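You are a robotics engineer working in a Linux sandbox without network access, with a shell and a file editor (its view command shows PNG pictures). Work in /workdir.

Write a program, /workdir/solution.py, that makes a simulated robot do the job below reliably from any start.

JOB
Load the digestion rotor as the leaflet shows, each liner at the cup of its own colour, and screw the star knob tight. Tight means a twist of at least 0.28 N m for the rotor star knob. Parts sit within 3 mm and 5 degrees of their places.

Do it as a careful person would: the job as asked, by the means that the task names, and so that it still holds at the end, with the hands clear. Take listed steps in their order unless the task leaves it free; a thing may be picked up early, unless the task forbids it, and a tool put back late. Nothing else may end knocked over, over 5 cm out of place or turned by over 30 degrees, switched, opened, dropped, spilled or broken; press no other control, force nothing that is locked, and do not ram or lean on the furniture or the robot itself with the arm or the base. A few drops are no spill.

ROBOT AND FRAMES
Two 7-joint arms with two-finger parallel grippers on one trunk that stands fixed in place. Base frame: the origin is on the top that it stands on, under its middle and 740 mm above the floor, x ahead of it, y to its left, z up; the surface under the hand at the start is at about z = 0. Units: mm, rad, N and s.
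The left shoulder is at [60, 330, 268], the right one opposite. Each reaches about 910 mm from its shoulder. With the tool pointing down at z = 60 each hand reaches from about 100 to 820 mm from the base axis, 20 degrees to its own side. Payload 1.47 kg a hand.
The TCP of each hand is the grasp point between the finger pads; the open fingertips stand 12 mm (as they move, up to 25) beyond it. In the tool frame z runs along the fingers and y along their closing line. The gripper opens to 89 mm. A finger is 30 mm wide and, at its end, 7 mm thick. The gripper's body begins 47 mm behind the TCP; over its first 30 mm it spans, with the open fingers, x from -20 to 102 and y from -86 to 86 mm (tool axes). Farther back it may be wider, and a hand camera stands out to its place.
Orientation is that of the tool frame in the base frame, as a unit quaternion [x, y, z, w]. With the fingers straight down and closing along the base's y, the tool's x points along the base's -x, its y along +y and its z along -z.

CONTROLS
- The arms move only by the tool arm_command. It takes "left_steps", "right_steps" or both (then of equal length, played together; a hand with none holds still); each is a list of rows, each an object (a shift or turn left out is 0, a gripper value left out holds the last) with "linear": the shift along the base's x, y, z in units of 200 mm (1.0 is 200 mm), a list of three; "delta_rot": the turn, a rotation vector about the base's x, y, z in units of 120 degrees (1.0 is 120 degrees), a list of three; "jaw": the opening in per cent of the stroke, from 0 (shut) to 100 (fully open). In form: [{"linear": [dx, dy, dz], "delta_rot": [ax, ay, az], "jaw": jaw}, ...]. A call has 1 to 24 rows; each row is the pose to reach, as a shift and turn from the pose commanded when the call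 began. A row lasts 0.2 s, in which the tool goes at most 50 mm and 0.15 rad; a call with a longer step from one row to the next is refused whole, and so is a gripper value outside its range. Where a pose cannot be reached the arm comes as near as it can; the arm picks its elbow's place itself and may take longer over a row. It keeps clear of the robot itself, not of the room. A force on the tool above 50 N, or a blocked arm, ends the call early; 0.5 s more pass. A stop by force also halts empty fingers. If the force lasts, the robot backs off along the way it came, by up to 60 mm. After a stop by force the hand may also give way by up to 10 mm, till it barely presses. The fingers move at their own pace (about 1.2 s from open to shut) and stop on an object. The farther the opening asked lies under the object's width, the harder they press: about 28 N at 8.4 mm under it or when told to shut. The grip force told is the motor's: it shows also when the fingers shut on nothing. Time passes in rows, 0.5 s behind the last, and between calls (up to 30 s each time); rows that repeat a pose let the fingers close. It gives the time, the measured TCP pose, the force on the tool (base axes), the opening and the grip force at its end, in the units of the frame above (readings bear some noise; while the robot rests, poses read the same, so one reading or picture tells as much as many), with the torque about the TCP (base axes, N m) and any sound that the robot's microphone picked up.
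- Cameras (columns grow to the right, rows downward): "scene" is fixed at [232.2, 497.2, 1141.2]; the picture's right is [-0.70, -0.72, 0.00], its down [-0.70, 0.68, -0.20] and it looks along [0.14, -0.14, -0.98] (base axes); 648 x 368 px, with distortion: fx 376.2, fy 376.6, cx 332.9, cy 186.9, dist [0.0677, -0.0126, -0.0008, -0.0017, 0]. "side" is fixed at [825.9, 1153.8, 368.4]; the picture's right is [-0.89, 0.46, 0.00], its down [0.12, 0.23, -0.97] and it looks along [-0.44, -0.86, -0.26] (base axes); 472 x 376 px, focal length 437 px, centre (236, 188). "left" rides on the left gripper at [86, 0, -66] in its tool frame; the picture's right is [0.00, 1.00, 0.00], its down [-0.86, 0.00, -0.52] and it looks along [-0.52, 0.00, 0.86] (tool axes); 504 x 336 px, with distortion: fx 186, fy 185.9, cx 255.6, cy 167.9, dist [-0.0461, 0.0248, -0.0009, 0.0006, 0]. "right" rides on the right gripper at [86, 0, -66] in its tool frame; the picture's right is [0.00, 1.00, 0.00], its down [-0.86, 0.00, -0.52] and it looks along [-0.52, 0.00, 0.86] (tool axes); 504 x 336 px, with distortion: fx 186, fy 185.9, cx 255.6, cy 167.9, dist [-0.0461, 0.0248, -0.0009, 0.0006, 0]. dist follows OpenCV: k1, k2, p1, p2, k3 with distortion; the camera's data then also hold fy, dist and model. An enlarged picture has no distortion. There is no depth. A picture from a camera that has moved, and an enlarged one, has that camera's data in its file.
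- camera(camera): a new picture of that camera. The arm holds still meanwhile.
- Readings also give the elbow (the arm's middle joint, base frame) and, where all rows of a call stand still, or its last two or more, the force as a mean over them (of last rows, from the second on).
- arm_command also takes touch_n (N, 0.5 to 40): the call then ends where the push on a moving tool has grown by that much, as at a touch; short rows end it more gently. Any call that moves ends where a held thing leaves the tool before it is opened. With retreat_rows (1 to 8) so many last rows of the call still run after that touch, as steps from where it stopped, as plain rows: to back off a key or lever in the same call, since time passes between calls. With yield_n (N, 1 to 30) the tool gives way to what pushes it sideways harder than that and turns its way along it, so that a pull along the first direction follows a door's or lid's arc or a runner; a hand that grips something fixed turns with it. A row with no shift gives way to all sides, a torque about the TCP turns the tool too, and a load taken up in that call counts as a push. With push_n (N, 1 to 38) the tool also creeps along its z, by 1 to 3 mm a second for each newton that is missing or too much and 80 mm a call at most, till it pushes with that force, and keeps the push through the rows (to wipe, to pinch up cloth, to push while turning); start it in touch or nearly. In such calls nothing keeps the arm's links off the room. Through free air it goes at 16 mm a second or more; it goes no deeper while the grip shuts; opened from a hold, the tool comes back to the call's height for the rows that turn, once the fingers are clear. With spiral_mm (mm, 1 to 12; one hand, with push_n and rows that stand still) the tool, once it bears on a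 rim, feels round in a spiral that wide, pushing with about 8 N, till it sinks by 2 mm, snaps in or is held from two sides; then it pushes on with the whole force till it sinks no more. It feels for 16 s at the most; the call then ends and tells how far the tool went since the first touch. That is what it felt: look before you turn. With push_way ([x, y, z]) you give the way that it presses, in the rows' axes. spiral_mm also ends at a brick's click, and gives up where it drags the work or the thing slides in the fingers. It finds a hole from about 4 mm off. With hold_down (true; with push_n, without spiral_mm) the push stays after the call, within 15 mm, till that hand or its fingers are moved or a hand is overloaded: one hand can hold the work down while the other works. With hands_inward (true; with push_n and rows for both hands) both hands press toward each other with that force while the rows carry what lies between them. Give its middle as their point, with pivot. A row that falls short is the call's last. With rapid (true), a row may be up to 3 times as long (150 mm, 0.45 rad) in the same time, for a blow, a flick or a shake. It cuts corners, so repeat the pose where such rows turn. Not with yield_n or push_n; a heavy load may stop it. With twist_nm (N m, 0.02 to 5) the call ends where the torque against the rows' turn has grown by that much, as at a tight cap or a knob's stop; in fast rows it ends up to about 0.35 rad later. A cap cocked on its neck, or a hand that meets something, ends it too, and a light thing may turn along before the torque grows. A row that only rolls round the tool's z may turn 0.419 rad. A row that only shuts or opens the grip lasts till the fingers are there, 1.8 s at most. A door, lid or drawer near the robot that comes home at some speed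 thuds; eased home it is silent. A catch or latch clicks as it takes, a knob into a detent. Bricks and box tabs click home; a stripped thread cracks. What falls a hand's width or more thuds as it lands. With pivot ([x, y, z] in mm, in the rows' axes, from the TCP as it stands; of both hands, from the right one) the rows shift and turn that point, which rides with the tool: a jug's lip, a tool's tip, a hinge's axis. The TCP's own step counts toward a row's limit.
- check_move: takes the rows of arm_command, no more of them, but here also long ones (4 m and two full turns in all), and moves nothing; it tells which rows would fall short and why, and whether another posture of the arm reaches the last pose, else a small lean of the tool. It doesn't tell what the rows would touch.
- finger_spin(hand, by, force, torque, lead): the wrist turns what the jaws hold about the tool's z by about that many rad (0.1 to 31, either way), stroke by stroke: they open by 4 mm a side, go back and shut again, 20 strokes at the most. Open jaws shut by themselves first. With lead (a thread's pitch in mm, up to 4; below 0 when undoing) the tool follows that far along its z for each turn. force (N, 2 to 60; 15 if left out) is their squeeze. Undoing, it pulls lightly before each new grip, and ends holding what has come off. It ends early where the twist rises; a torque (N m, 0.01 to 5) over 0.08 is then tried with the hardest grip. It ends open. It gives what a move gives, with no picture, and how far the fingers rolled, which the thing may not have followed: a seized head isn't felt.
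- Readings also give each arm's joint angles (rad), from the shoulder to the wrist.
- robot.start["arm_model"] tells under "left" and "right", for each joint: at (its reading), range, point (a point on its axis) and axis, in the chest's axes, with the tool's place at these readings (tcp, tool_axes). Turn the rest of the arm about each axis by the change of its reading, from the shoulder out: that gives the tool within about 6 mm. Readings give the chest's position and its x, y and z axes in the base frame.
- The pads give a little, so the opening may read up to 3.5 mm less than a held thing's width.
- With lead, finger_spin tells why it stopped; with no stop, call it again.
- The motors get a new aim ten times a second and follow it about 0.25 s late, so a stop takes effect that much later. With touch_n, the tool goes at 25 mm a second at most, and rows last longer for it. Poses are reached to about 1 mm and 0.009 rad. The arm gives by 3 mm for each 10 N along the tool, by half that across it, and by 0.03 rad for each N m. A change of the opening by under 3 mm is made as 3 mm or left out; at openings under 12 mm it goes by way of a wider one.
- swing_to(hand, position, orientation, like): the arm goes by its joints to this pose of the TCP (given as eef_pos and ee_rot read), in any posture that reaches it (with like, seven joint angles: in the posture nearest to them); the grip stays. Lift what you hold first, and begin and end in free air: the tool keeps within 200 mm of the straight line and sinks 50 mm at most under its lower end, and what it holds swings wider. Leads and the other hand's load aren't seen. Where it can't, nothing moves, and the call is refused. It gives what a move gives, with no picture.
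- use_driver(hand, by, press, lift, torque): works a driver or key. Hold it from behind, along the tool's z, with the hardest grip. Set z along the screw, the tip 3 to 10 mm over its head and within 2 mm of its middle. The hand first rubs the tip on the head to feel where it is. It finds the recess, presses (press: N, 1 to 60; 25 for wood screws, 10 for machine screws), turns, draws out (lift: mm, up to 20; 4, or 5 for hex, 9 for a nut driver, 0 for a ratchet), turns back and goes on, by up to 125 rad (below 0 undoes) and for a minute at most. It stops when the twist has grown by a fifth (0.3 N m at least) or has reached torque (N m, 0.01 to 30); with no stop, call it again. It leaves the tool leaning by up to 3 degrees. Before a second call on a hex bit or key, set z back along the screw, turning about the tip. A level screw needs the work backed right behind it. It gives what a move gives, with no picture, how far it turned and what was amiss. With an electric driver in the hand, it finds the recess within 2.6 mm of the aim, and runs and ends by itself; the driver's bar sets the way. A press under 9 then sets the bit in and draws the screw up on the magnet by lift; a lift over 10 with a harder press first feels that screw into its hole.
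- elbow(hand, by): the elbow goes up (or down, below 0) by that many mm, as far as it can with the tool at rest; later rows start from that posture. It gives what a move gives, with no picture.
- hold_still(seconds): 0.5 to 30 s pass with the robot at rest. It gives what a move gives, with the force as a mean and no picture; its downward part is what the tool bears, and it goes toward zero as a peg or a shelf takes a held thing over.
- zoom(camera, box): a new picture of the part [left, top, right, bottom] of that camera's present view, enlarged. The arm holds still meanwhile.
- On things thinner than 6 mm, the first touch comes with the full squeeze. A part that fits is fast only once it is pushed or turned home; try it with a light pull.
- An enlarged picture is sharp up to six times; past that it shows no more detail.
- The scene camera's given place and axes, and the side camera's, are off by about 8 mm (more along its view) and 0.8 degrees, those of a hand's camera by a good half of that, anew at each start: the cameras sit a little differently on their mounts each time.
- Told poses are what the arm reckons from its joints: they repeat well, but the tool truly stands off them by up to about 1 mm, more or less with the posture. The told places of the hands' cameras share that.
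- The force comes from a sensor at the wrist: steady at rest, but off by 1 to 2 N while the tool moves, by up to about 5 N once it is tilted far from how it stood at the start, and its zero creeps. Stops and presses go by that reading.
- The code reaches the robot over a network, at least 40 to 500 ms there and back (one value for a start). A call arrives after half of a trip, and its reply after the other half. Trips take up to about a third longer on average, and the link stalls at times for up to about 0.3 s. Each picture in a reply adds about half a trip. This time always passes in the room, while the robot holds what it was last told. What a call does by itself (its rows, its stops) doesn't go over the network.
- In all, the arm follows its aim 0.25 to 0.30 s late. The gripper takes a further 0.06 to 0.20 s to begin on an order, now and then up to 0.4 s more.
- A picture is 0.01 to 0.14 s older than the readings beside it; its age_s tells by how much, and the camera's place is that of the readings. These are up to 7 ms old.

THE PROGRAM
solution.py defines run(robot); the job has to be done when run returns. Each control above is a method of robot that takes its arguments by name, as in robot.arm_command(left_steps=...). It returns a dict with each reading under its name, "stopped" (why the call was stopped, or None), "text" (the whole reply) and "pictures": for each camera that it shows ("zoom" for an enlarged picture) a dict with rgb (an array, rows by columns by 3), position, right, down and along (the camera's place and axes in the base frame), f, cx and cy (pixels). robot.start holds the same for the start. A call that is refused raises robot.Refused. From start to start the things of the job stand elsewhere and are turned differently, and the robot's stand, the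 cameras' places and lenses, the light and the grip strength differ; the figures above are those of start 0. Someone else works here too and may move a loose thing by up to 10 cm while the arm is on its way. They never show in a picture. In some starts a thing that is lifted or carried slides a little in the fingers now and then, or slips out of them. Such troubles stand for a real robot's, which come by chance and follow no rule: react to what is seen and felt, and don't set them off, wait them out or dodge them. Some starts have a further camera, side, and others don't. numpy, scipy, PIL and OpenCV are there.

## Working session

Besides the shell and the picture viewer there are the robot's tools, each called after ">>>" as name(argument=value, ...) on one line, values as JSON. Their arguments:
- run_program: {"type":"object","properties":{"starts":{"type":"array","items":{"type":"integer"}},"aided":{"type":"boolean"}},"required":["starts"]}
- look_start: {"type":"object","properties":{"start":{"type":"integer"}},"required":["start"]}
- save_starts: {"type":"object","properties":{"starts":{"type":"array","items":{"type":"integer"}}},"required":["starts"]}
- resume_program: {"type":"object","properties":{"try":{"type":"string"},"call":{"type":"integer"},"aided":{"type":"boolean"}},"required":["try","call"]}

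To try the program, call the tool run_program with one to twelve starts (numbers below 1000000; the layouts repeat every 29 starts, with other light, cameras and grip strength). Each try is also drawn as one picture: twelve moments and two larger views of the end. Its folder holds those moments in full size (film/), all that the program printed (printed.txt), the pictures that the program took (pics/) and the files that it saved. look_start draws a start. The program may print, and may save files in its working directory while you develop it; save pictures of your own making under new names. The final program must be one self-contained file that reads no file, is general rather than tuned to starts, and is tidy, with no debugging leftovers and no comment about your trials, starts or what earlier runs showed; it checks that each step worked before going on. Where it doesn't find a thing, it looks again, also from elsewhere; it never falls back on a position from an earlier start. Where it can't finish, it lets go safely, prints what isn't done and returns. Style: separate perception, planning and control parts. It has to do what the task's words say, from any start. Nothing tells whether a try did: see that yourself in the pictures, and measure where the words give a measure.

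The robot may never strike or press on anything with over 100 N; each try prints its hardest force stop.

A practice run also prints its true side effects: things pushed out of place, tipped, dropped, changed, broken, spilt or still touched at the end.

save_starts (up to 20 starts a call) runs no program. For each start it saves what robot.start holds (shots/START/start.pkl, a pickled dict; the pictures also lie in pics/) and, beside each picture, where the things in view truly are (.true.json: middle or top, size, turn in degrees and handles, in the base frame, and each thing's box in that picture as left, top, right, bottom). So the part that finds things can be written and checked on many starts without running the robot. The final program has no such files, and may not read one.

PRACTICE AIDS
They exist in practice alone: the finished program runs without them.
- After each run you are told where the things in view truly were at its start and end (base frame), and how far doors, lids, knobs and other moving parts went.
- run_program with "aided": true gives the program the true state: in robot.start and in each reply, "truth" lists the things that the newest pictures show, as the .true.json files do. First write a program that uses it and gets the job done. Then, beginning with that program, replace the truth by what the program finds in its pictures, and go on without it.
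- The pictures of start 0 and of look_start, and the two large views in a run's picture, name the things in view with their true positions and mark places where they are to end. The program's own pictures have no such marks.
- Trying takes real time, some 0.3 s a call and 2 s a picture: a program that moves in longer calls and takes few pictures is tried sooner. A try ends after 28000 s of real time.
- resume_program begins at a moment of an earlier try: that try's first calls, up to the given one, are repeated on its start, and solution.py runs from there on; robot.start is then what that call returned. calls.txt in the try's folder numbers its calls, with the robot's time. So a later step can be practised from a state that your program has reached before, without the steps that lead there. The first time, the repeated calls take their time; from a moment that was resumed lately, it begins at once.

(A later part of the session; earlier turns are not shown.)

```bash
cd /workdir && sed -n 305,690p src/i_job.py
```

```text
        """Adds the lost parts that lie round a spot, on the table or on other things."""
        room, screens = self.bare_room(), self.screens()
        picture = self.hand.close_up(spot * [1, 1, 0] + arc(190.0, 20.0, 16)[0])
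        eye = picture.pose.p
        debug_picture(picture, [], [], "search")

        def could_lie(middles):
            return (room.distance(middles, 30.0) > 5) & ~hidden(middles, eye, room.things) & room.in_front(middles, eye)

        near_rotor = level_distance(spot, self.rotor.pose.p) <= 150
        for perched, kind in itertools.product((False, True) if near_rotor else (False,), KIT):
            if not any(part.kind is kind for part in self.lost):
                continue
            search = (self.rotor.pose.p, 120.0, PERCHES) if perched else (spot, 240.0, RESTS[kind])
            for hint in find_fallen(picture, kind, *search, could_lie)[:4]:
                log("fallen?", kind.name, hint.middle, np.degrees(hint.pose.tilt), hint.score)
                if kind in self.missing():
                    close = self.hand.close_up(thing_skin(hint, 1.3))
                    part = settle_fallen(close, hint, screens, 8.0)
                    debug_picture(close, [part], screens, "fallen")
                    if shown_share(close, part, screens) > 0.5:
                        self.admit(close, part)

    def review(self, picture):
        """Brings the parts that a picture shows well up to date; those that are gone are looked for in it."""
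        for part in list(self.loose):
            screens = self.screens(part)
            if picture.scale(part.top) < 0.5 or level_distance(part.top, picture.pose.p) > 260 \
                    or shown_share(picture, part, screens) < (0.7 if part.stands else 0.5):
                continue
            if part.stands:
                view, seen = picture, fit_pose(picture, settle(picture, part, screens, 6.0), screens, STANDING)
                seen.pose = Pose.standing(*seen.pose.p[:2], yaw=seen.pose.yaw)
            else:
                view = self.hand.close_up(thing_skin(part, 1.3))
                seen = find_again(view, part, screens, 8.0)
                log("review fallen", seen.kind.name, seen.middle, seen.middle - part.middle, np.degrees(seen.pose.tilt), seen.score)
                debug_picture(view, [seen], screens, "review")
            if seen.score > 0.7 or seen.score > (0.35 if part.stands else 0.5) and coloured_like(view, seen):
                part.pose, part.score = seen.pose, seen.score
            else:
                log("gone", part.kind.name, part.pose.p, seen.score)
                self.loose.remove(part)
                self.lost.append(part)
        if self.missing():
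            self.look_for_standing(picture)

    def look_round(self, spot, all_sides=False):
        """Looks at a spot from one side after another, until all parts are known or, if asked, from all sides."""
        for picture in self.tour(spot, 320.0):
            self.review(picture)
            if self.lost:
                self.look_for_fallen(spot)
            if not (all_sides or self.missing()):
                return

    def search(self, far=True):
        """Looks round the spots where parts were lost and then, if `far`, all over the table, until all are known."""
        spots = [part.pose.p for part in self.lost]
        if far:
            grid = self.leaflet.place([(across, back, 0) for across in (-560, -190, 190, 560) for back in (-380, -20)])
            spots += sorted([self.rotor.pose.p, *grid], key=lambda spot: level_distance(spot, self.rotor.pose.p))
        for spot in spots:
            if self.missing():
                self.look_round(spot)


class Loader:
    """The steps of the leaflet."""
    TRIES = 10

    def __init__(self, bench):
        self.bench = bench
        self.checked = set()   # seats whose parts were seen to sit well
        self.tried = []        # tool poses that the present step has used
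        self.laid = Counter()  # how often each hand has had to leave a part lying in the present step
        self.twist = None      # of the knob, once it is tight

    @property
    def hand(self):
        return self.bench.hand

    def seats(self):
        """All seats in the leaflet's order; within a step, the cup that is most hemmed in by the robot comes first."""
        bench = self.bench
        cups = sorted(enumerate(bench.colours), key=lambda cup: level_distance(
            bench.rotor.pose.place(Seat(SLEEVE, *cup).pose.p), bench.hands[0].arm.shoulder))
        return [Seat(kind, *cup) for kind in (SLEEVE, LINER, LID) for cup in cups] + [Seat(CROSS), Seat(KNOB)]

    def work(self):
        """Goes through the steps in their order, trying again after any trouble."""
        troubles = Counter()
        while self.twist is None:
            seat = next((seat for seat in self.seats() if seat not in self.checked), None)
            try:
                if seat is None:
                    self.twist = self.tighten()
                else:
                    self.load(seat)
            except SETBACKS as trouble:
                log("TRACE", "" if isinstance(trouble, Trouble) else __import__("traceback").format_exc())
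                print(f"{seat or 'tightening'}: {trouble}")
                troubles[seat] += 1
                if troubles[seat] == self.TRIES:
                    raise Unfinished(f"{self.TRIES} tries at one step failed")
                with suppress(*SETBACKS):
                    self.recover(seat, trouble)

    def load(self, seat):
        if self.hand.held:
            self.check_grip()
            if not (seat.takes(self.hand.held) and self.put_options(self.hand, seat, self.hand.held, self.hand.width)):
                self.set_aside()
        if self.hand.held is None:
            self.fetch(seat)
        if seat not in self.bench.loaded:
            self.insert(seat)
        self.inspect(seat)
        self.checked.add(seat)
        self.tried.clear()
        self.laid.clear()
        self.hand.wary = False

    @contextmanager
    def trying(self, tool):
        """Notes a tool pose that leads to trouble."""
        try:
            yield
        except Trouble:
            self.tried.append(tool)
            raise

    def untried_first(self, hand, options):
        """Ranks (worth, tool pose) pairs anew, so that a second try differs from the first.

        Where the arm fell short, it is to differ in the lean or in the hand.
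        """
        def doubts(tool):
            balked = [other for other in hand.balked if np.linalg.norm(tool.p - other.p) < 40]
            same_lean = sum(abs(tool.tilt - other.tilt) < 0.08 for other in balked)
            return sum(tool.is_near(other, 15.0, 0.15) for other in self.tried) + len(balked) + same_lean

        return sorted(((worth - 8 * doubts(tool), tool) for worth, tool in options), key=lambda option: -option[0])

    # ---- Taking a part

    def put_options(self, hand, seat, held, width, room=None):
        """Tool poses at which a hand seats a part held in this way, best first."""
        rotor, let_go = self.bench.rotor.pose, seat.let_go(held.pose)
        if -held.pose.R[2, 2] < np.cos(0.15 if seat.kind is KNOB else 0.65) or let_go > 32:
            return []
        place = rotor @ seat.pose.raised(let_go)
        outward = None if seat.cup is None else heading(place.p - rotor.p)
        room = (room or self.bench.room()).cleared(place.p, SLEEVE, LINER)
        turns = QUARTER_TURNS if seat.kind is CROSS else ANY_TURN
        gap, rise = width + RELEASE_SPARE, seat.hover - place.p[2]
        return self.untried_first(hand, put_poses(hand.arm, room, held.pose, gap, place, turns, rise, outward))

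    def plans(self, hand, seat, parts):
        """Ways for a hand to take one of these standing parts for a seat."""
        plans, room, grip = [], self.bench.room_for(hand), GRIPS[seat.kind]
        styles = [(12 * abs(lean) + 9 * grip.depths.index(depth), lean, depth)
                  for lean in np.radians(LEANS) for depth in grip.depths]
        for cost, lean, depth in sorted(styles, key=lambda style: style[0]):
            if any(plan.worth > max(11 - cost, 0) for plan in plans):
                break
            for part in parts:
                picks = self.untried_first(hand, pick_poses(hand.arm, room, part, lean, depth))
                for worth, tool in picks[:3 if part.kind is CROSS else 1]:
                    puts = self.put_options(hand, seat, held_by(tool, part), grip.width, room)
                    worth = (min(worth, puts[0][0]) if puts else worth - 45) - cost - 4 * self.bench.hands.index(hand)
                    plans.append(Plan(worth, hand, part, tool, grip.width, direct=bool(puts)))
        return plans

    def best_plan(self, seat, parts):
        """The best way to take one of these standing parts, or None. The arm nearer to the rotor is asked first."""
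        plans = []
        for hand in self.bench.hands:
            if not any(plan.worth > GOOD_PLAN for plan in plans):
                plans += self.plans(hand, seat, parts)
        return max(plans, key=lambda plan: plan.worth, default=None)

    def righting_options(self, hand, part, spare=PICK_SPARE):
        """Grips on a fallen part, best first. They count for less if the hand keeps failing to stand parts up."""
        room, doubt = self.bench.room_for(hand), 20 * max(self.laid[hand] - 1, 0)
        options = righting_poses(hand.arm, room, part, spare, self.bench.free_spots(hand.arm, room))
        return self.untried_first(hand, [(worth - doubt, tool) for worth, tool in options])

    def righting_plan(self):
        """The best way to take a part that has fallen, or has landed on something; or None."""
        fallen, plans = [part for part in self.bench.loose if not part.stands], []
        for part in fallen:
            if part.upright and (plan := self.best_plan(self.seat_of(part), [part])):
                return replace(plan, direct=False)
        for hand, spare, part in itertools.product(self.bench.hands, (PICK_SPARE, 7.0), fallen):
            if not part.upright and not any(plan.worth > HANDY for plan in plans):
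                cost = 6 * self.bench.hands.index(hand) + 0.5 * (PICK_SPARE - spare)
                plans += [Plan(worth - cost, hand, part, tool, GRIPS[part.kind].girth, spare)
                          for worth, tool in self.righting_options(hand, part, spare)[:1]]
        return max(plans, key=lambda plan: plan.worth, default=None)

    def clearing_plan(self, parts):
        """A way to take away the standing part that is nearest to one of these; or None."""
        def nearness(other):
            return min(distance_to(part, thing_skin(other)).min() for part in parts)

        for other in sorted((other for other in self.bench.loose if other.stands and other not in parts), key=nearness):
            plan = self.best_plan(self.seat_of(other), [other]) if nearness(other) < 70 else None
            if plan is not None:
                return replace(plan, direct=False)
        return None

    def seat_of(self, part):
        return next(seat for seat in self.seats() if seat.takes(part) and seat not in self.bench.loaded)

    def count_in_seated(self):
        """Counts as loaded what was taken for loose, but is on its seat."""
        bench = self.bench
        for seat, part in itertools.product(self.seats(), list(bench.loose)):
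            rider = carried(bench.rotor.pose.inverse(), [part])[0]
            if seat not in bench.loaded and seat.takes(part) and seat.bears(rider):
                bench.loose.remove(part)
                bench.loaded[seat] = rider

    def fetch(self, seat):
        """Takes a part for an empty seat.

        Before that it stands up what has fallen, and moves what is in the way or badly placed.
        """
        bench, looked_again = self.bench, False
        for _ in range(10):
            if seat not in bench.loaded and not any(map(seat.takes, bench.loose)):
                bench.search()
            self.count_in_seated()
            if seat in bench.loaded:
                return
            parts = list(filter(seat.takes, bench.loose))
            if not parts:
                raise Unfinished(f"no part was found for the {seat}")
            standing = [part for part in parts if part.stands]
            plan = self.righting_plan() or self.best_plan(seat, standing) or self.clearing_plan(parts)
            if plan is None:
                if looked_again:
                    raise Unfinished(f"the part for the {seat} is out of reach")
                bench.make_way(parts[0].middle)
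                bench.look_round(parts[0].middle, all_sides=True)
                looked_again = True
                continue
            log("choice", plan.hand.side, plan.worth, plan.direct)
            if plan.hand is not self.hand:
                bench.take_over(plan.hand)
            self.pick(plan)
            if plan.direct:
                return
            self.set_aside()
        raise Trouble("no grip was found that can seat the part")

    def pick(self, plan):
        """Goes over a part, looks at it afresh, grips it and lifts it."""
        bench, hand, part = self.bench, self.hand, plan.part
        planned, gap = replace(part), plan.width + plan.spare
        hand.set_gap(gap)
        with self.trying(plan.tool):
            hand.travel(plan.tool.raised(OVER_PARTS), bench.room())
        bench.review(hand.picture())
        if part not in bench.loose:
            raise Trouble("the part is no longer where it was")
        if planned.upright and part.upright:
            if part.kind.period:
                tool = part.pose @ planned.pose.inverse() @ plan.tool
            else:
                tool = plan.tool.shifted(part.pose.p - planned.pose.p)
            options = best_descents(hand.arm, bench.room().without(part), [tool], gap, OVER_PARTS)
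        else:
            options = [] if planned.upright else self.righting_options(hand, part, plan.spare)
        if not options:
            raise Trouble("the way down to the part is not free")
        tool = max(options, key=lambda option: option[0] + 4 * option[1].is_near(plan.tool, 15.0, 0.15))[1]
        log("pick", part.kind.name, part.colour, part.pose.p, "moved", part.middle - planned.middle, part.score, polar(hand.arm, tool))
        with self.trying(tool):
            if not tool.is_near(plan.tool, 15.0, 0.15):
                hand.travel(tool.raised(OVER_PARTS), bench.room())
            self.grip(part, tool, plan.width)
            self.unstick()
            bench.loose.remove(part)
            hand.move(tool.raised(OVER_PARTS), 30.0)
        self.check_grip()

    def grip(self, part, tool, width):
        """Comes straight down on a part and closes on it, with a look just over it and, if it stands, beside it."""
        hand = self.hand
        hand.check_way(tool)
        hand.move(tool.raised(hand.tool.p[2] - tool.p[2]))
        brink = thing_skin(part)[:, 2].max() + 8 - tool.place(hand.skin())[:, 2].min()
        for stop in (tool.raised(brink), tool):
            if hand.feel_down(stop, touch=5.0) and hand.tool.p[2] > tool.p[2] + 2.0:
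                raise TableInDoubt("the hand met something on the way down")
            if stop is not tool or part.stands:
                seen = self.confirm(part)
        hand.close_on(width, 16.0 if part.toppled and part.kind.small else None)
        held = held_by(hand.tool, seen)
        hand.held = held.shifted(held.middle * [0, -1, 0])

    def confirm(self, part):
        """The part from close by, if it is still where the fingers are heading."""
        picture, screens = self.hand.close_up(thing_skin(part, 1.3)), self.bench.screens(part)
        seen = fit_pose(picture, settle(picture, part, screens, 3.0), screens, STANDING if part.stands else LEANING)
        if seen.score < 0.4 and not part.stands:
            seen = find_again(picture, part, screens, 4.0)
        log("confirm", part.kind.name, seen.score, seen.middle - part.middle, shown_share(picture, part, screens))
        debug_picture(picture, [seen], screens, "confirm")
        if seen.score < 0.4 or level_distance(seen.middle, part.middle) > 4.5:
            raise Trouble("the part is no longer where it was")
        return seen

    def unstick(self):
        """Lifts a gripped part a little, and leaves it if it doesn't come freely."""
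        hand = self.hand
        tool = hand.tool
        if hand.play(straight(tool, tool.raised(12), 4.0), touch_n=10.0) and hand.grips:
            hand.play([tool, tool])
            hand.release()
            raise Trouble("the part does not come free")

    def check_grip(self):
        if not self.hand.grips:
            raise Trouble("the part has left the fingers")

    # ---- Setting a part down

    def set_down_pose(self):
        """A tool pose that leaves the held part on the table, as upright and as easy to take again as may be."""
        hand, room = self.hand, self.bench.room()
        gap, spots = hand.width + RELEASE_SPARE, self.bench.free_spots(hand.arm, room)
        for tilt, rest in rests_of(hand.held, gap):
            lying, ranked = tilt > ON_ITS_SIDE, []
            turns = ANY_TURN[::4] if lying else ANY_TURN
            self.laid[hand] += lying
            for spot in spots:
                options = put_poses(hand.arm, room, rest.inverse(), gap, Pose.standing(*spot), turns, OVER_PARTS)
                for _, tool in self.untried_first(hand, options)[:6 if lying else 1]:
                    part = carried(tool, [hand.held])[0]
                    if room.distance(thing_skin(part), 30.0).min() > 12:
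                        ranked.append((self.handiness(part), tool))
                        if ranked[-1][0] > HANDY:
                            return tool
            if ranked:
                return max(ranked, key=lambda option: option[0])[1]
        raise Unfinished(f"there is no free spot to set the {hand.held.kind.name} down")

    def handiness(self, part):
        """The worth of the next grip on a part that is let go like this: to its seat or, if it lies, to standing."""
        if part.upright:
            plan = self.best_plan(self.seat_of(part), [part.shifted(-part.lowest * UP)])
            return 0.0 if plan is not None and plan.direct else -np.inf
        if part.pose.tilt <= ON_ITS_SIDE:
            return 0.0
        part = part.tipped(np.radians(124 if part.kind is LID else 90))
        hands = self.bench.hands if self.laid[self.hand] > 1 else [self.hand]
        options = [option for hand in hands for option in self.righting_options(hand, part.shifted(-part.lowest * UP))]
        return max((worth for worth, _ in options), default=-np.inf)

    def glance_at_held(self):
        """Brings the held part's pose up to date if it can be made out."""
        hand = self.hand
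        with suppress(Trouble):
            self.measure_held(hand.close_up(thing_skin(hand.load, 1.5)), self.bench.things())
        self.check_grip()

    def set_aside(self):
        """Leaves the held part on the table."""
        bench, hand = self.bench, self.hand
        self.glance_at_held()
        planned = self.set_down_pose()
        place = planned @ hand.held.pose
        log("set down", hand.held.kind.name, place.p, np.degrees(place.tilt), polar(hand.arm, planned))
        with self.trying(planned):
            hand.travel(planned.raised(OVER_PARTS), bench.room())
            self.glance_at_held()
            tool = place @ hand.held.pose.inverse()
            if not tool.is_near(planned, 8.0, 0.06):
                raise Trouble("the part has slid in the fingers")
            hand.check_way(tool)
            hand.move(tool.raised(30), 25.0)
            hand.feel_down(tool.raised(-tool.place(hand_skin(round(hand.gap)))[:, 2].min() - 5), [tool.p[2]])
        self.check_grip()
```

```bash
cd /workdir && cat dev_log.py; grep -n -B12 -A6 "fell short" runs/084_start373/log.txt | cut -c1-330 | head -60
```

```text
np.set_printoptions(precision=2, suppress=True, linewidth=200)
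_N = [0]; _T = [None]
_LOG = []
def _fmt(a):
    if isinstance(a, (float, np.floating)): return "%.2f" % a
    if isinstance(a, (list, tuple)): return "[" + " ".join(map(_fmt, a)) + "]"
    return str(a)
def log(*args):
    with open("log.txt", "a") as f: f.write(" ".join(map(_fmt, args)) + "\n")
def debug_picture(pic, ts, others, name):
    im = cv2.resize(np.ascontiguousarray(pic.rgb[..., ::-1]), None, fx=1.5, fy=1.5)
    for t in ts:
        P, _ = outline(pic, t, others)
        for u in (pic.project(t.pose.place(P)) + .5) * 1.5 - .5:
            cv2.circle(im, (int(u[0] * 8), int(u[1] * 8)), 5, (255, 0, 255), -1, cv2.LINE_AA, 3)
    _N[0] += 1
    cv2.imwrite("d%03d_%s.jpg" % (_N[0], name), im)
    log("   pic", _N[0])
_run = run
def run(robot):
    import pickle, time, builtins
    count = [0]; told = set()
    class Spy:
        Refused = robot.Refused
        start = robot.start
        def __getattr__(self, name):
            def call(**k):
                count[0] += 1
                r = getattr(robot, name)(**k); _T[0] = r.get("truth")
                if r.get("stopped") or name in ("finger_spin", "elbow"): log("    [call %d %s] %s" % (count[0], name, r.get("stopped")), r["text"][:300].replace("\n", " | ") if name == "finger_spin" else "")
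                for line in (r.get("text") or "").split("\n"):
                    key = line.split(":")[0]
                    if "leant" in line or "hardest" in line and line not in told:
                        told.add(line); print("ARM", line)
                    elif not any(w in line for w in ("left_", "right_", "chest", "time", "joints allow")) and __import__("re").sub(r"[-0-9.]+", "#", line) not in told:
                        told.add(__import__("re").sub(r"[-0-9.]+", "#", line)); log("TEXT", line[:200])
                if "left_elbow" in r:
                    with open("joints.txt", "a") as f: f.write("%d %s %s\n" % (count[0], " ".join(map(str, r["left_joint angles"])), " ".join(map(str, r["right_joint angles"]))))
                return r
            return call
    global log, print
    _log = log
    def log(*a): _log("%3d" % count[0], *a)
    def print(*a): builtins.print(*a); log("PRINT", *a)
    t0 = time.time(); c0 = time.process_time()
    try: _run(Spy())
    finally: builtins.print("real %.0f s, cpu %.0f s, calls %d" % (time.time() - t0, time.process_time() - c0, count[0]))
_find_held = find_held
def find_held(picture, part, tool, others):
    import pickle
    seen = _find_held(picture, part, tool, others)
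    P = lambda pose: (pose.p, pose.R)
    pickle.dump(dict(pic={k: v for k, v in picture.__dict__.items() if k not in ("_maps", "told")}, told=P(picture.told), kind=part.kind.name, guess=P(part.pose), seen=P(seen.pose),
                     tool=P(tool), gap=2 * (others[0].kind.solids[1][1] - 6) + 4, truth=_T[0]), open("h%03d.pkl" % (_N[0] + 1), "wb"))
    return seen
419-385    pic 94
420-385 measure rotor 0.85 shift [ 0.63 -0.46  0.22] top [ 0.63 -0.46  0.22] tilt 0.00
421-385    pic 95
422-387 held 0.88 shift [-0.15  0.09  0.27] turn [-0.15  0.01 -0.4 ] gap 41.70
423-387    pic 96
424-387 measure rotor 0.86 shift [-0.23 -0.18 -0.  ] top [-0.23 -0.18 -0.  ] tilt 0.00
425-387    pic 97
426-387   off [ 0.64  0.44 49.37] 0.16 [ 0.22 -0.42  0.25  2.43  0.12  1.13  0.15]
427-390     [call 390 arm_command] stopped in row 9 (left hand): the force on the tool changed by as much as was asked; the commanded pose now lies on the row's line, as far along as the tool got 
428-390   down True short 0.86 [ 0.97 -0.39  9.66] [-0.5 -0.1 -0.2] 41.70
429-391   twisted [0.47 0.1  8.97] [3.3 0.4 4. ]
430-393 TRACE 
431:393 PRINT knob: the hand fell short of its goal
432-396 knob off axis [  0.14   0.78 161.2 ]
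433-396 measure knob 0.87 [-0.33  0.68 -0.76] 161.27 0.69
434-396    pic 98
435-396   coloured True
436-396   seated knob [ 0.79 -0.02  8.2 ] 0.00
437-397 knob off axis [  0.12   0.65 161.23]
```

```bash
cd /workdir && for s in 373 374; do grep -n -B3 -A1 "fell short" runs/084_start$s/log.txt | cut -c1-200; done; sed -n '/^38[89] /,/^396 /p' runs/084_start373/joints.txt; grep -n -A8 "^390\b" runs/084_start373/calls.txt | cut -c1-250; ls runs/084_start373 | head -30
```

```text
428-390   down True short 0.86 [ 0.97 -0.39  9.66] [-0.5 -0.1 -0.2] 41.70
429-391   twisted [0.47 0.1  8.97] [3.3 0.4 4. ]
430-393 TRACE 
431:393 PRINT knob: the hand fell short of its goal
432-396 knob off axis [  0.14   0.78 161.2 ]
499-439   down True short -0.29 [-0.51 -0.6   8.51] [0.4 0.6 0.1] 41.40
500-440   twisted [ 0.9  -1.65  8.11] [-0.5 -5.6  5.2]
501-442 TRACE 
502:442 PRINT knob: the hand fell short of its goal
503-445 knob off axis [ -0.08  -0.63 161.2 ]
389 0.225 -0.396 0.267 2.489 0.119 1.045 0.162 0.166 -0.606 0.005 1.573 0.002 2.178 -0.003
390 0.225 -0.377 0.265 2.515 0.126 0.997 0.155 0.166 -0.606 0.005 1.573 0.002 2.178 -0.003
391 0.618 -0.36 -0.099 2.513 -0.047 0.993 -2.211 0.166 -0.606 0.005 1.573 0.002 2.178 -0.003
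392 0.618 -0.36 -0.099 2.512 -0.047 0.993 -2.211 0.166 -0.606 0.005 1.573 0.002 2.178 -0.003
393 0.62 -0.433 -0.091 2.374 -0.045 1.204 -2.208 0.166 -0.606 0.005 1.573 0.002 2.178 -0.003
394 0.62 -0.433 -0.091 2.374 -0.045 1.203 -2.208 0.166 -0.606 0.005 1.573 0.002 2.178 -0.003
398 0.62 -0.433 -0.091 2.375 -0.045 1.203 -2.208 0.166 -0.606 0.005 1.573 0.002 2.178 -0.003
399 0.199 -0.449 0.264 2.363 0.124 1.218 0.037 0.166 -0.606 0.005 1.573 0.002 2.178 -0.003
400 -0.185 -0.531 0.578 2.346 0.297 1.265 1.869 0.166 -0.606 0.005 1.573 0.002 2.178 -0.003
401 -0.099 -0.506 0.51 2.349 0.255 1.253 1.908 0.166 -0.606 0.005 1.573 0.002 2.178 -0.003
402 -0.096 -0.471 0.543 2.456 0.267 1.112 1.908 0.166 -0.606 0.005 1.573 0.002 2.178 -0.003
403 -0.098 -0.445 0.567 2.513 0.274 1.025 1.922 0.166 -0.606 0.005 1.573 0.002 2.178 -0.003
404 -0.098 -0.447 0.567 2.513 0.276 1.023 1.922 0.166 -0.606 0.005 1.573 0.002 2.178 -0.003
405 -0.101 -0.436 0.574 2.503 0.264 1.033 1.93 0.166 -0.606 0.005 1.573 0.002 2.178 -0.003
406 -0.103 -0.435 0.572 2.501 0.264 1.033 1.93 0.166 -0.606 0.005 1.573 0.002 2.178 -0.003
407 0.641 -0.368 -0.127 2.513 -0.044 0.998 -2.217 0.166 -0.606 0.005 1.573 0.002 2.178 -0.003
408 0.639 -0.37 -0.127 2.515 -0.044 0.998 -2.218 0.166 -0.606 0.005 1.573 0.002 2.178 -0.003
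409 -0.089 -0.433 0.559 2.506 0.26 1.028 1.93 0.166 -0.606 0.005 1.573 0.002 2.178 -0.003
410 -0.087 -0.433 0.559 2.506 0.26 1.028 1.93 0.166 -0.606 0.005 1.573 0.002 2.178 -0.003
411 -0.087 -0.433 0.559 2.506 0.26 1.028 1.93 0.166 -0.606 0.005 1.573 0.002 2.178 -0.003
412 0.642 -0.368 -0.126 2.515 -0.049 0.995 -2.201 0.166 -0.606 0.005 1.573 0.002 2.178 -0.003
413 0.641 -0.368 -0.127 2.515 -0.049 0.993 -2.203 0.166 -0.606 0.005 1.573 0.002 2.178 -0.003
414 -0.077 -0.431 0.548 2.51 0.26 1.019 1.941 0.166 -0.606 0.005 1.573 0.002 2.178 -0.003
415 -0.075 -0.435 0.548 2.513 0.262 1.019 1.939 0.166 -0.606 0.005 1.573 0.002 2.178 -0.003
416 -0.075 -0.435 0.546 2.513 0.26 1.018 1.939 0.166 -0.606 0.005 1.573 0.002 2.178 -0.003
417 0.653 -0.367 -0.136 2.517 -0.051 0.993 -2.196 0.166 -0.606 0.005 1.573 0.002 2.178 -0.003
418 0.653 -0.365 -0.136 2.515 -0.052 0.993 -2.196 0.166 -0.606 0.005 1.573 0.002 2.178 -0.003
419 -0.072 -0.428 0.545 2.513 0.255 1.018 1.95 0.166 -0.606 0.005 1.573 0.002 2.178 -0.003
420 -0.068 -0.426 0.543 2.512 0.253 1.018 1.944 0.166 -0.606 0.005 1.573 0.002 2.178 -0.003
421 -0.07 -0.426 0.543 2.512 0.253 1.016 1.944 0.166 -0.606 0.005 1.573 0.002 2.178 -0.003
422 0.654 -0.365 -0.138 2.519 -0.052 0.988 -2.201 0.166 -0.606 0.005 1.573 0.002 2.178 -0.003
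423 0.653 -0.367 -0.14 2.52 -0.052 0.988 -2.203 0.166 -0.606 0.005 1.573 0.002 2.178 -0.003
424 -0.065 -0.426 0.538 2.515 0.253 1.014 1.948 0.166 -0.606 0.005 1.573 0.002 2.178 -0.003
425 -0.065 -0.426 0.538 2.515 0.253 1.014 1.946 0.166 -0.606 0.005 1.573 0.002 2.178 -0.003
426 -0.065 -0.426 0.538 2.515 0.253 1.012 1.946 0.166 -0.606 0.005 1.573 0.002 2.178 -0.003
427 0.651 -0.365 -0.134 2.522 -0.052 0.984 -2.199 0.166 -0.606 0.005 1.573 0.002 2.178 -0.003
428 0.651 -0.363 -0.134 2.52 -0.056 0.986 -2.197 0.166 -0.606 0.005 1.573 0.002 2.178 -0.003
429 -0.063 -0.424 0.541 2.517 0.25 1.007 1.953 0.166 -0.606 0.005 1.573 0.002 2.178 -0.003
430 -0.061 -0.424 0.539 2.519 0.25 1.005 1.95 0.166 -0.606 0.005 1.573 0.002 2.178 -0.003
431 -0.061 -0.424 0.539 2.519 0.25 1.005 1.95 0.166 -0.606 0.005 1.573 0.002 2.178 -0.003
432 0.654 -0.361 -0.138 2.522 -0.054 0.983 -2.19 0.166 -0.606 0.005 1.573 0.002 2.178 -0.003
433 0.653 -0.363 -0.138 2.524 -0.054 0.983 -2.192 0.166 -0.606 0.005 1.573 0.002 2.178 -0.003
434 -0.061 -0.424 0.538 2.522 0.253 1.002 1.957 0.166 -0.606 0.005 1.573 0.002 2.178 -0.003
435 -0.061 -0.424 0.536 2.522 0.253 1.002 1.953 0.166 -0.606 0.005 1.573 0.002 2.178 -0.003
436 -0.061 -0.424 0.536 2.522 0.253 1.002 1.953 0.166 -0.606 0.005 1.573 0.002 2.178 -0.003
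437 0.654 -0.36 -0.138 2.524 -0.052 0.979 -2.19 0.166 -0.606 0.005 1.573 0.002 2.178 -0.003
438 0.651 -0.365 -0.136 2.531 -0.059 0.972 -2.185 0.166 -0.606 0.005 1.573 0.002 2.178 -0.003
439 -0.061 -0.415 0.536 2.519 0.25 1.002 1.962 0.166 -0.606 0.005 1.573 0.002 2.178 -0.003
440 -0.056 -0.424 0.534 2.525 0.25 0.997 1.957 0.166 -0.606 0.005 1.573 0.002 2.178 -0.003
441 -0.056 -0.424 0.534 2.525 0.25 0.997 1.957 0.166 -0.606 0.005 1.573 0.002 2.178 -0.003
442 0.351 -0.365 0.148 2.529 0.072 0.967 -0.311 0.166 -0.606 0.005 1.573 0.002 2.178 -0.003
443 0.654 -0.356 -0.138 2.52 -0.056 0.983 -2.18 0.166 -0.606 0.005 1.573 0.002 2.178 -0.003
444 0.653 -0.363 -0.136 2.529 -0.061 0.974 -2.176 0.166 -0.606 0.005 1.573 0.002 2.178 -0.003
445 -0.054 -0.421 0.536 2.527 0.25 0.993 1.963 0.166 -0.606 0.005 1.573 0.002 2.178 -0.003
446 -0.052 -0.421 0.532 2.527 0.248 0.993 1.958 0.166 -0.606 0.005 1.573 0.002 2.178 -0.003
447 -0.054 -0.419 0.532 2.525 0.248 0.993 1.957 0.166 -0.606 0.005 1.573 0.002 2.178 -0.003
448 -0.045 -0.417 0.524 2.525 0.244 0.993 1.915 0.166 -0.606 0.005 1.573 0.002 2.178 -0.003
449 -0.044 -0.417 0.522 2.525 0.243 0.991 1.906 0.166 -0.606 0.005 1.573 0.002 2.178 -0.003
450 -0.04 -0.417 0.52 2.527 0.243 0.991 1.892 0.166 -0.606 0.005 1.573 0.002 2.178 -0.003
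451 -0.038 -0.417 0.517 2.527 0.241 0.99 1.878 0.166 -0.606 0.005 1.573 0.002 2.178 -0.003
452 -0.035 -0.415 0.515 2.527 0.241 0.99 1.864 0.166 -0.606 0.005 1.573 0.002 2.178 -0.003
453 -0.033 -0.415 0.511 2.529 0.239 0.988 1.85 0.166 -0.606 0.005 1.573 0.002 2.178 -0.003
454 -0.03 -0.415 0.508 2.529 0.239 0.988 1.833 0.166 -0.606 0.005 1.573 0.002 2.178 -0.003
455 -0.026 -0.415 0.504 2.531 0.237 0.986 1.819 0.166 -0.606 0.005 1.573 0.002 2.178 -0.003
456 -0.023 -0.415 0.501 2.531 0.237 0.986 1.799 0.166 -0.606 0.005 1.573 0.002 2.178 -0.003
457 -0.019 -0.414 0.499 2.531 0.236 0.984 1.785 0.166 -0.606 0.005 1.573 0.002 2.178 -0.003
458 -0.017 -0.414 0.496 2.531 0.236 0.984 1.773 0.166 -0.606 0.005 1.573 0.002 2.178 -0.003
459 -0.014 -0.412 0.494 2.531 0.232 0.986 1.759 0.166 -0.606 0.005 1.573 0.002 2.178 -0.003
460 -0.012 -0.412 0.492 2.531 0.23 0.984 1.747 0.166 -0.606 0.005 1.573 0.002 2.178 -0.003
461 -0.01 -0.407 0.489 2.525 0.227 0.99 1.73 0.166 -0.606 0.005 1.573 0.002 2.178 -0.003
462 -0.009 -0.403 0.487 2.524 0.225 0.991 1.716 0.166 -0.606 0.005 1.573 0.002 2.178 -0.003
463 -0.005 -0.403 0.485 2.525 0.225 0.99 1.703 0.166 -0.606 0.005 1.573 0.002 2.178 -0.003
464 -0.002 -0.401 0.48 2.524 0.223 0.99 1.682 0.166 -0.606 0.005 1.573 0.002 2.178 -0.003
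465 0.0 -0.401 0.478 2.525 0.223 0.988 1.672 0.166 -0.606 0.005 1.573 0.002 2.178 -0.003
466 0.003 -0.401 0.476 2.525 0.222 0.988 1.658 0.166 -0.606 0.005 1.573 0.002 2.178 -0.003
467 0.005 -0.4 0.473 2.525 0.222 0.988 1.641 0.166 -0.606 0.005 1.573 0.002 2.178 -0.003
468 0.009 -0.4 0.471 2.525 0.22 0.986 1.625 0.166 -0.606 0.005 1.573 0.002 2.178 -0.003
469 0.01 -0.4 0.469 2.527 0.216 0.984 1.616 0.166 -0.606 0.005 1.573 0.002 2.178 -0.003
470 0.012 -0.398 0.469 2.525 0.213 0.986 1.602 0.166 -0.606 0.005 1.573 0.002 2.178 -0.003
471 0.016 -0.398 0.468 2.527 0.213 0.983 1.59 0.166 -0.606 0.005 1.573 0.002 2.178 -0.003
472 0.019 -0.398 0.464 2.529 0.211 0.983 1.574 0.166 -0.606 0.005 1.573 0.002 2.178 -0.003
473 0.021 -0.396 0.461 2.527 0.211 0.983 1.559 0.166 -0.606 0.005 1.573 0.002 2.178 -0.003
474 0.024 -0.394 0.459 2.527 0.209 0.984 1.545 0.166 -0.606 0.005 1.573 0.002 2.178 -0.003
475 0.028 -0.396 0.457 2.531 0.208 0.979 1.531 0.166 -0.606 0.005 1.573 0.002 2.178 -0.003
476 0.03 -0.393 0.454 2.527 0.208 0.983 1.517 0.166 -0.606 0.005 1.573 0.002 2.178 -0.003
477 0.033 -0.393 0.45 2.529 0.208 0.981 1.497 0.166 -0.606 0.005 1.573 0.002 2.178 -0.003
478 0.035 -0.394 0.449 2.531 0.208 0.977 1.489 0.166 -0.606 0.005 1.573 0.002 2.178 -0.003
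479 0.038 -0.396 0.443 2.532 0.206 0.977 1.47 0.166 -0.606 0.005 1.573 0.002 2.178 -0.003
480 0.037 -0.469 0.403 2.384 0.195 1.199 1.463 0.166 -0.606 0.005 1.573 0.002 2.178 -0.003
482 0.037 -0.469 0.403 2.384 0.195 1.199 1.463 0.166 -0.606 0.005 1.573 0.002 2.178 -0.003
483 0.03 -0.485 0.38 2.25 0.183 1.349 1.463 0.166 -0.606 0.005 1.573 0.002 2.178 -0.003
484 0.419 -0.447 0.072 2.255 0.035 1.33 1.607 0.166 -0.606 0.005 1.573 0.002 2.178 -0.003
485 -0.023 -0.384 0.003 2.112 0.003 1.412 1.36 0.166 -0.606 0.007 1.573 0.002 2.178 -0.003
486 -0.529 -0.314 -0.007 1.957 0.0 1.497 1.089 0.166 -0.606 0.007 1.573 0.002 2.178 -0.003
487 -1.025 -0.234 -0.028 1.787 -0.005 1.59 0.826 0.166 -0.606 0.007 1.573 0.002 2.178 -0.003
488 -1.531 -0.147 -0.044 1.602 -0.005 1.686 0.548 0.166 -0.606 0.005 1.573 0.002 2.178 -0.003
489 -1.943 -0.042 -0.148 1.389 -0.005 1.794 0.274 0.166 -0.606 0.005 1.573 0.002 2.178 -0.003
490 -2.192 0.101 -0.482 1.122 0.051 1.927 -0.037 0.166 -0.606 0.005 1.573 0.002 2.178 -0.003
390:390 645.2 s arm_command
391-391 648.1 s arm_command
392-392 649.9 s arm_command
393-393 651.9 s arm_command
394-394 653.3 s arm_command
395-395 653.5 s camera
396-396 653.9 s zoom
397-397 654.8 s zoom
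398-398 657.1 s arm_command
calls.txt
d001_confirm.jpg
d002_confirm.jpg
d003_held.jpg
d004_measure.jpg
d005_held.jpg
d006_measure.jpg
d007_measure.jpg
d008_confirm.jpg
d009_confirm.jpg
d010_held.jpg
d011_measure.jpg
d012_held.jpg
d013_measure.jpg
d014_measure.jpg
d015_confirm.jpg
d016_confirm.jpg
d017_held.jpg
d018_measure.jpg
d019_held.jpg
d020_measure.jpg
d021_measure.jpg
d022_confirm.jpg
d023_confirm.jpg
d024_held.jpg
d025_measure.jpg
d026_held.jpg
d027_measure.jpg
d028_measure.jpg
d029_confirm.jpg
```

```bash
cd /workdir && awk '$1>=398 && $1<=430' runs/084_start379/log.txt | cut -c1-330
```

```text
398 arrived left [ 0.88 -0.09  0.76  2.31  0.09  0.89 -0.25] 
399 pick lid None [ 24.86 -96.12   0.  ] moved [-0.07 -2.12  0.  ] 0.92 [ -1.65 427.55  39.98  -0.18   0.     0.    -0.  ]
403 confirm lid 0.86 [-0.06  0.21 -0.24] 1.00
403    pic 96
405 confirm lid 0.79 [-0.08  0.18 -0.25] 0.84
405    pic 97
406 gripped 18.00 17.2 [-0.1  0.6  0.8]
408 put lid at the green cup 16.96 [ -0.59 336.23 149.64  -0.03   0.    -0.     0.  ]
409 TEXT left hand out of reach, approached as far as the arm can: row 1 (row 1: the arm would meet the other arm; short by 36.0 mm and 0.07 rad)
409 short time: 728.5
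409 TRACE 
409 PRINT lid at the green cup: the hand fell short of its goal
410 short time: 729.5
411 put lid at the green cup 16.70 [ -0.59 336.22 149.64  -0.2    0.    -0.     0.  ]
412 short time: 731.5
412 TRACE 
412 PRINT lid at the green cup: the hand fell short of its goal
413 short time: 732.5
414 put lid at the green cup 16.43 [ -0.59 336.23 149.64  -0.38   0.    -0.     0.  ]
415 short time: 734.5
415 TRACE 
415 PRINT lid at the green cup: the hand fell short of its goal
416 short time: 735.5
417 put lid at the green cup 16.17 [ -0.59 336.25 149.64  -0.55   0.    -0.     0.  ]
418 arrived left [ 0.58 -0.45  0.01  2.49  0.01  1.1  -0.56] 
419 held 0.84 shift [ 0.27 -0.08 -0.43] turn [-0.03  0.01 -0.  ] gap 18.00
419    pic 98
419 measure rotor 0.85 shift [1.3  0.22 0.15] top [1.3  0.22 0.15] tilt 0.00
419    pic 99
421 held 0.82 shift [ 0.47 -0.15 -0.13] turn [-0.04  0.02 -0.  ] gap 18.00
421    pic 100
421 measure liner 0.90 shift [ 0.65 -1.38  0.12] top [ 0.13 -0.16  0.11] tilt 0.64
421    pic 101
421   off [-0.74  0.16 42.04] 0.24 [ 0.58 -0.41  0.01  2.55  0.01  1.01 -0.57]
424     [call 424 arm_command] stopped in row 13 (left hand): the force on the tool changed by as much as was asked; the commanded pose now lies on the row's line, as far along as the tool got 
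424   down True short -1.36 [ 0.23  0.07 -1.36] [-0.1  0.7  1.1] 18.00
427 measure lid 0.89 shift [-0.12 -0.56 -0.18] top [-0.08 -0.52 -0.18] tilt 0.25
427    pic 102
427   coloured True
427   seated lid at the green cup [ 0.54 -0.32  1.03] 0.25
427 choice left 9.72 True
429 arrived left [ 0.7  -0.78  0.25  2.84 -0.06  1.54 -0.45] 
430 pick lid None [163.47 254.06   0.  ] moved [-0.5  -1.25  0.15] 0.87 [ -0.65 131.83  44.63  -0.66   0.     0.52  -0.  ]
```

```bash
cd /workdir && awk '$1>=396 && $1<=418' runs/084_start379/joints.txt; grep -n "TEXT" runs/084_start379/log.txt | cut -c1-260; grep -n -A8 "short time" runs/084_start379/log.txt | cut -c1-200 | head -60; ls runs/084_start379/film | head -20
```

```text
396 0.089 -0.492 0.087 2.492 0.136 1.293 0.461 0.347 -0.607 0.002 1.576 -0.002 2.173 -0.002
397 0.674 -0.857 0.316 2.691 0.239 1.363 -0.112 0.347 -0.607 0.002 1.576 -0.002 2.173 -0.002
398 0.881 -0.091 0.759 2.314 0.087 0.892 -0.248 0.347 -0.607 0.002 1.576 -0.002 2.173 -0.002
401 0.881 -0.077 0.766 2.302 0.061 0.897 -0.223 0.347 -0.607 0.002 1.576 -0.002 2.173 -0.002
402 0.925 0.215 0.716 2.386 -0.239 0.614 -0.01 0.347 -0.607 0.002 1.576 -0.002 2.173 -0.002
404 0.958 0.269 0.672 2.402 -0.325 0.548 0.054 0.347 -0.607 0.002 1.576 -0.002 2.173 -0.002
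406 0.958 0.269 0.672 2.402 -0.325 0.548 0.054 0.347 -0.607 0.002 1.576 -0.002 2.173 -0.002
407 0.937 0.232 0.7 2.398 -0.278 0.578 0.023 0.347 -0.607 0.002 1.576 -0.002 2.173 -0.002
408 0.864 -0.079 0.782 2.304 0.065 0.895 -0.225 0.347 -0.607 0.002 1.576 -0.002 2.173 -0.002
409 0.864 -0.079 0.782 2.304 0.065 0.894 -0.225 0.347 -0.607 0.002 1.576 -0.002 2.173 -0.002
410 0.864 -0.08 0.78 2.304 0.066 0.897 -0.227 0.347 -0.607 0.002 1.576 -0.002 2.173 -0.002
412 0.864 -0.08 0.78 2.304 0.066 0.897 -0.227 0.347 -0.607 0.002 1.576 -0.002 2.173 -0.002
413 0.864 -0.08 0.78 2.304 0.066 0.897 -0.227 0.347 -0.607 0.002 1.576 -0.002 2.173 -0.002
415 0.864 -0.08 0.78 2.304 0.066 0.897 -0.227 0.347 -0.607 0.002 1.576 -0.002 2.173 -0.002
416 0.864 -0.08 0.78 2.304 0.066 0.897 -0.227 0.347 -0.607 0.002 1.576 -0.002 2.173 -0.002
418 0.578 -0.454 0.01 2.494 0.007 1.098 -0.559 0.347 -0.607 0.002 1.576 -0.002 2.173 -0.002
9:  8 TEXT left hand out of reach, approached as far as the arm can: row 1
23: 18 TEXT taken
62: 58 TEXT every row is in reach
80: 74 TEXT stopped in row 7 (left hand): the force on the tool changed by as much as was asked; the commanded pose now lies on the row's line, as far along as the tool got
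200:183 TEXT stopped in row 6 (left hand): the held thing left the tool; the commanded pose is now the measured one
240:216 TEXT heard: thud
443:409 TEXT left hand out of reach, approached as far as the arm can: row 1 (row 1: the arm would meet the other arm; short by 36.0 mm and 0.07 rad)
632:543 TEXT stopped in row 17 (left hand): the torque grew by the amount asked; the commanded pose is now the measured one
444:409 short time: 728.5
445-left_eef_pos: [25.3, -96.1, 162.1]
446-left_ee_rot: [-0.611, 0.792, -0.002, 0.002]
447-left_contact_force: [0.1, 0.6, 0.3]
448-left_moment: [-0.1, 0.02, -0.01]
449-left_finger_gap: 18.0
450-left_finger_force: 17.8
451-left_joint angles: [0.864, -0.079, 0.782, 2.304, 0.065, 0.894, -0.225]
452-left_elbow: [41.0, 295.0, 563.1]
--
456:410 short time: 729.5
457-left_eef_pos: [25.3, -96.1, 163.2]
458-left_ee_rot: [-0.611, 0.792, -0.002, 0.002]
459-left_contact_force: [-0.3, 0.5, 0.2]
460-left_moment: [-0.09, -0.03, -0.01]
461-left_finger_gap: 18.0
462-left_finger_force: 18.0
463-left_joint angles: [0.864, -0.08, 0.78, 2.304, 0.066, 0.897, -0.227]
464-left_elbow: [41.1, 296.1, 563.0]
--
467:412 short time: 731.5
468-left_eef_pos: [25.3, -96.1, 163.1]
469-left_ee_rot: [-0.611, 0.792, -0.002, 0.002]
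470-left_contact_force: [-0.2, 0.5, 0.2]
471-left_moment: [-0.07, -0.02, -0.01]
472-left_finger_gap: 18.0
473-left_finger_force: 18.1
474-left_joint angles: [0.864, -0.08, 0.78, 2.304, 0.066, 0.897, -0.227]
475-left_elbow: [41.1, 296.1, 563.0]
--
479:413 short time: 732.5
480-left_eef_pos: [25.3, -96.1, 163.1]
481-left_ee_rot: [-0.611, 0.792, -0.002, 0.002]
482-left_contact_force: [0.0, 0.6, 0.3]
483-left_moment: [-0.1, 0.01, -0.01]
484-left_finger_gap: 18.0
485-left_finger_force: 17.9
486-left_joint angles: [0.864, -0.08, 0.78, 2.304, 0.066, 0.897, -0.227]
487-left_elbow: [41.1, 296.1, 563.0]
--
490:415 short time: 734.5
491-left_eef_pos: [25.3, -96.1, 163.1]
492-left_ee_rot: [-0.611, 0.792, -0.002, 0.002]
493-left_contact_force: [-0.1, 0.4, 0.3]
494-left_moment: [-0.07, 0.0, -0.01]
495-left_finger_gap: 18.0
496-left_finger_force: 17.7
497-left_joint angles: [0.864, -0.08, 0.78, 2.304, 0.066, 0.897, -0.227]
498-left_elbow: [41.1, 296.1, 563.0]
--
502:416 short time: 735.5
503-left_eef_pos: [25.3, -96.1, 163.1]
504-left_ee_rot: [-0.611, 0.792, -0.002, 0.002]
505-left_contact_force: [-0.2, 0.6, 0.1]
506-left_moment: [-0.09, -0.02, -0.01]
507-left_finger_gap: 18.0
508-left_finger_force: 18.1
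509-left_joint angles: [0.864, -0.08, 0.78, 2.304, 0.066, 0.897, -0.227]
510-left_elbow: [41.1, 296.1, 563.0]
00_0s.png
01_39s.png
02_75s.png
03_125s.png
04_179s.png
05_250s.png
06_351s.png
07_496s.png
08_653s.png
09_806s.png
10_946s.png
11_1061s.png
```

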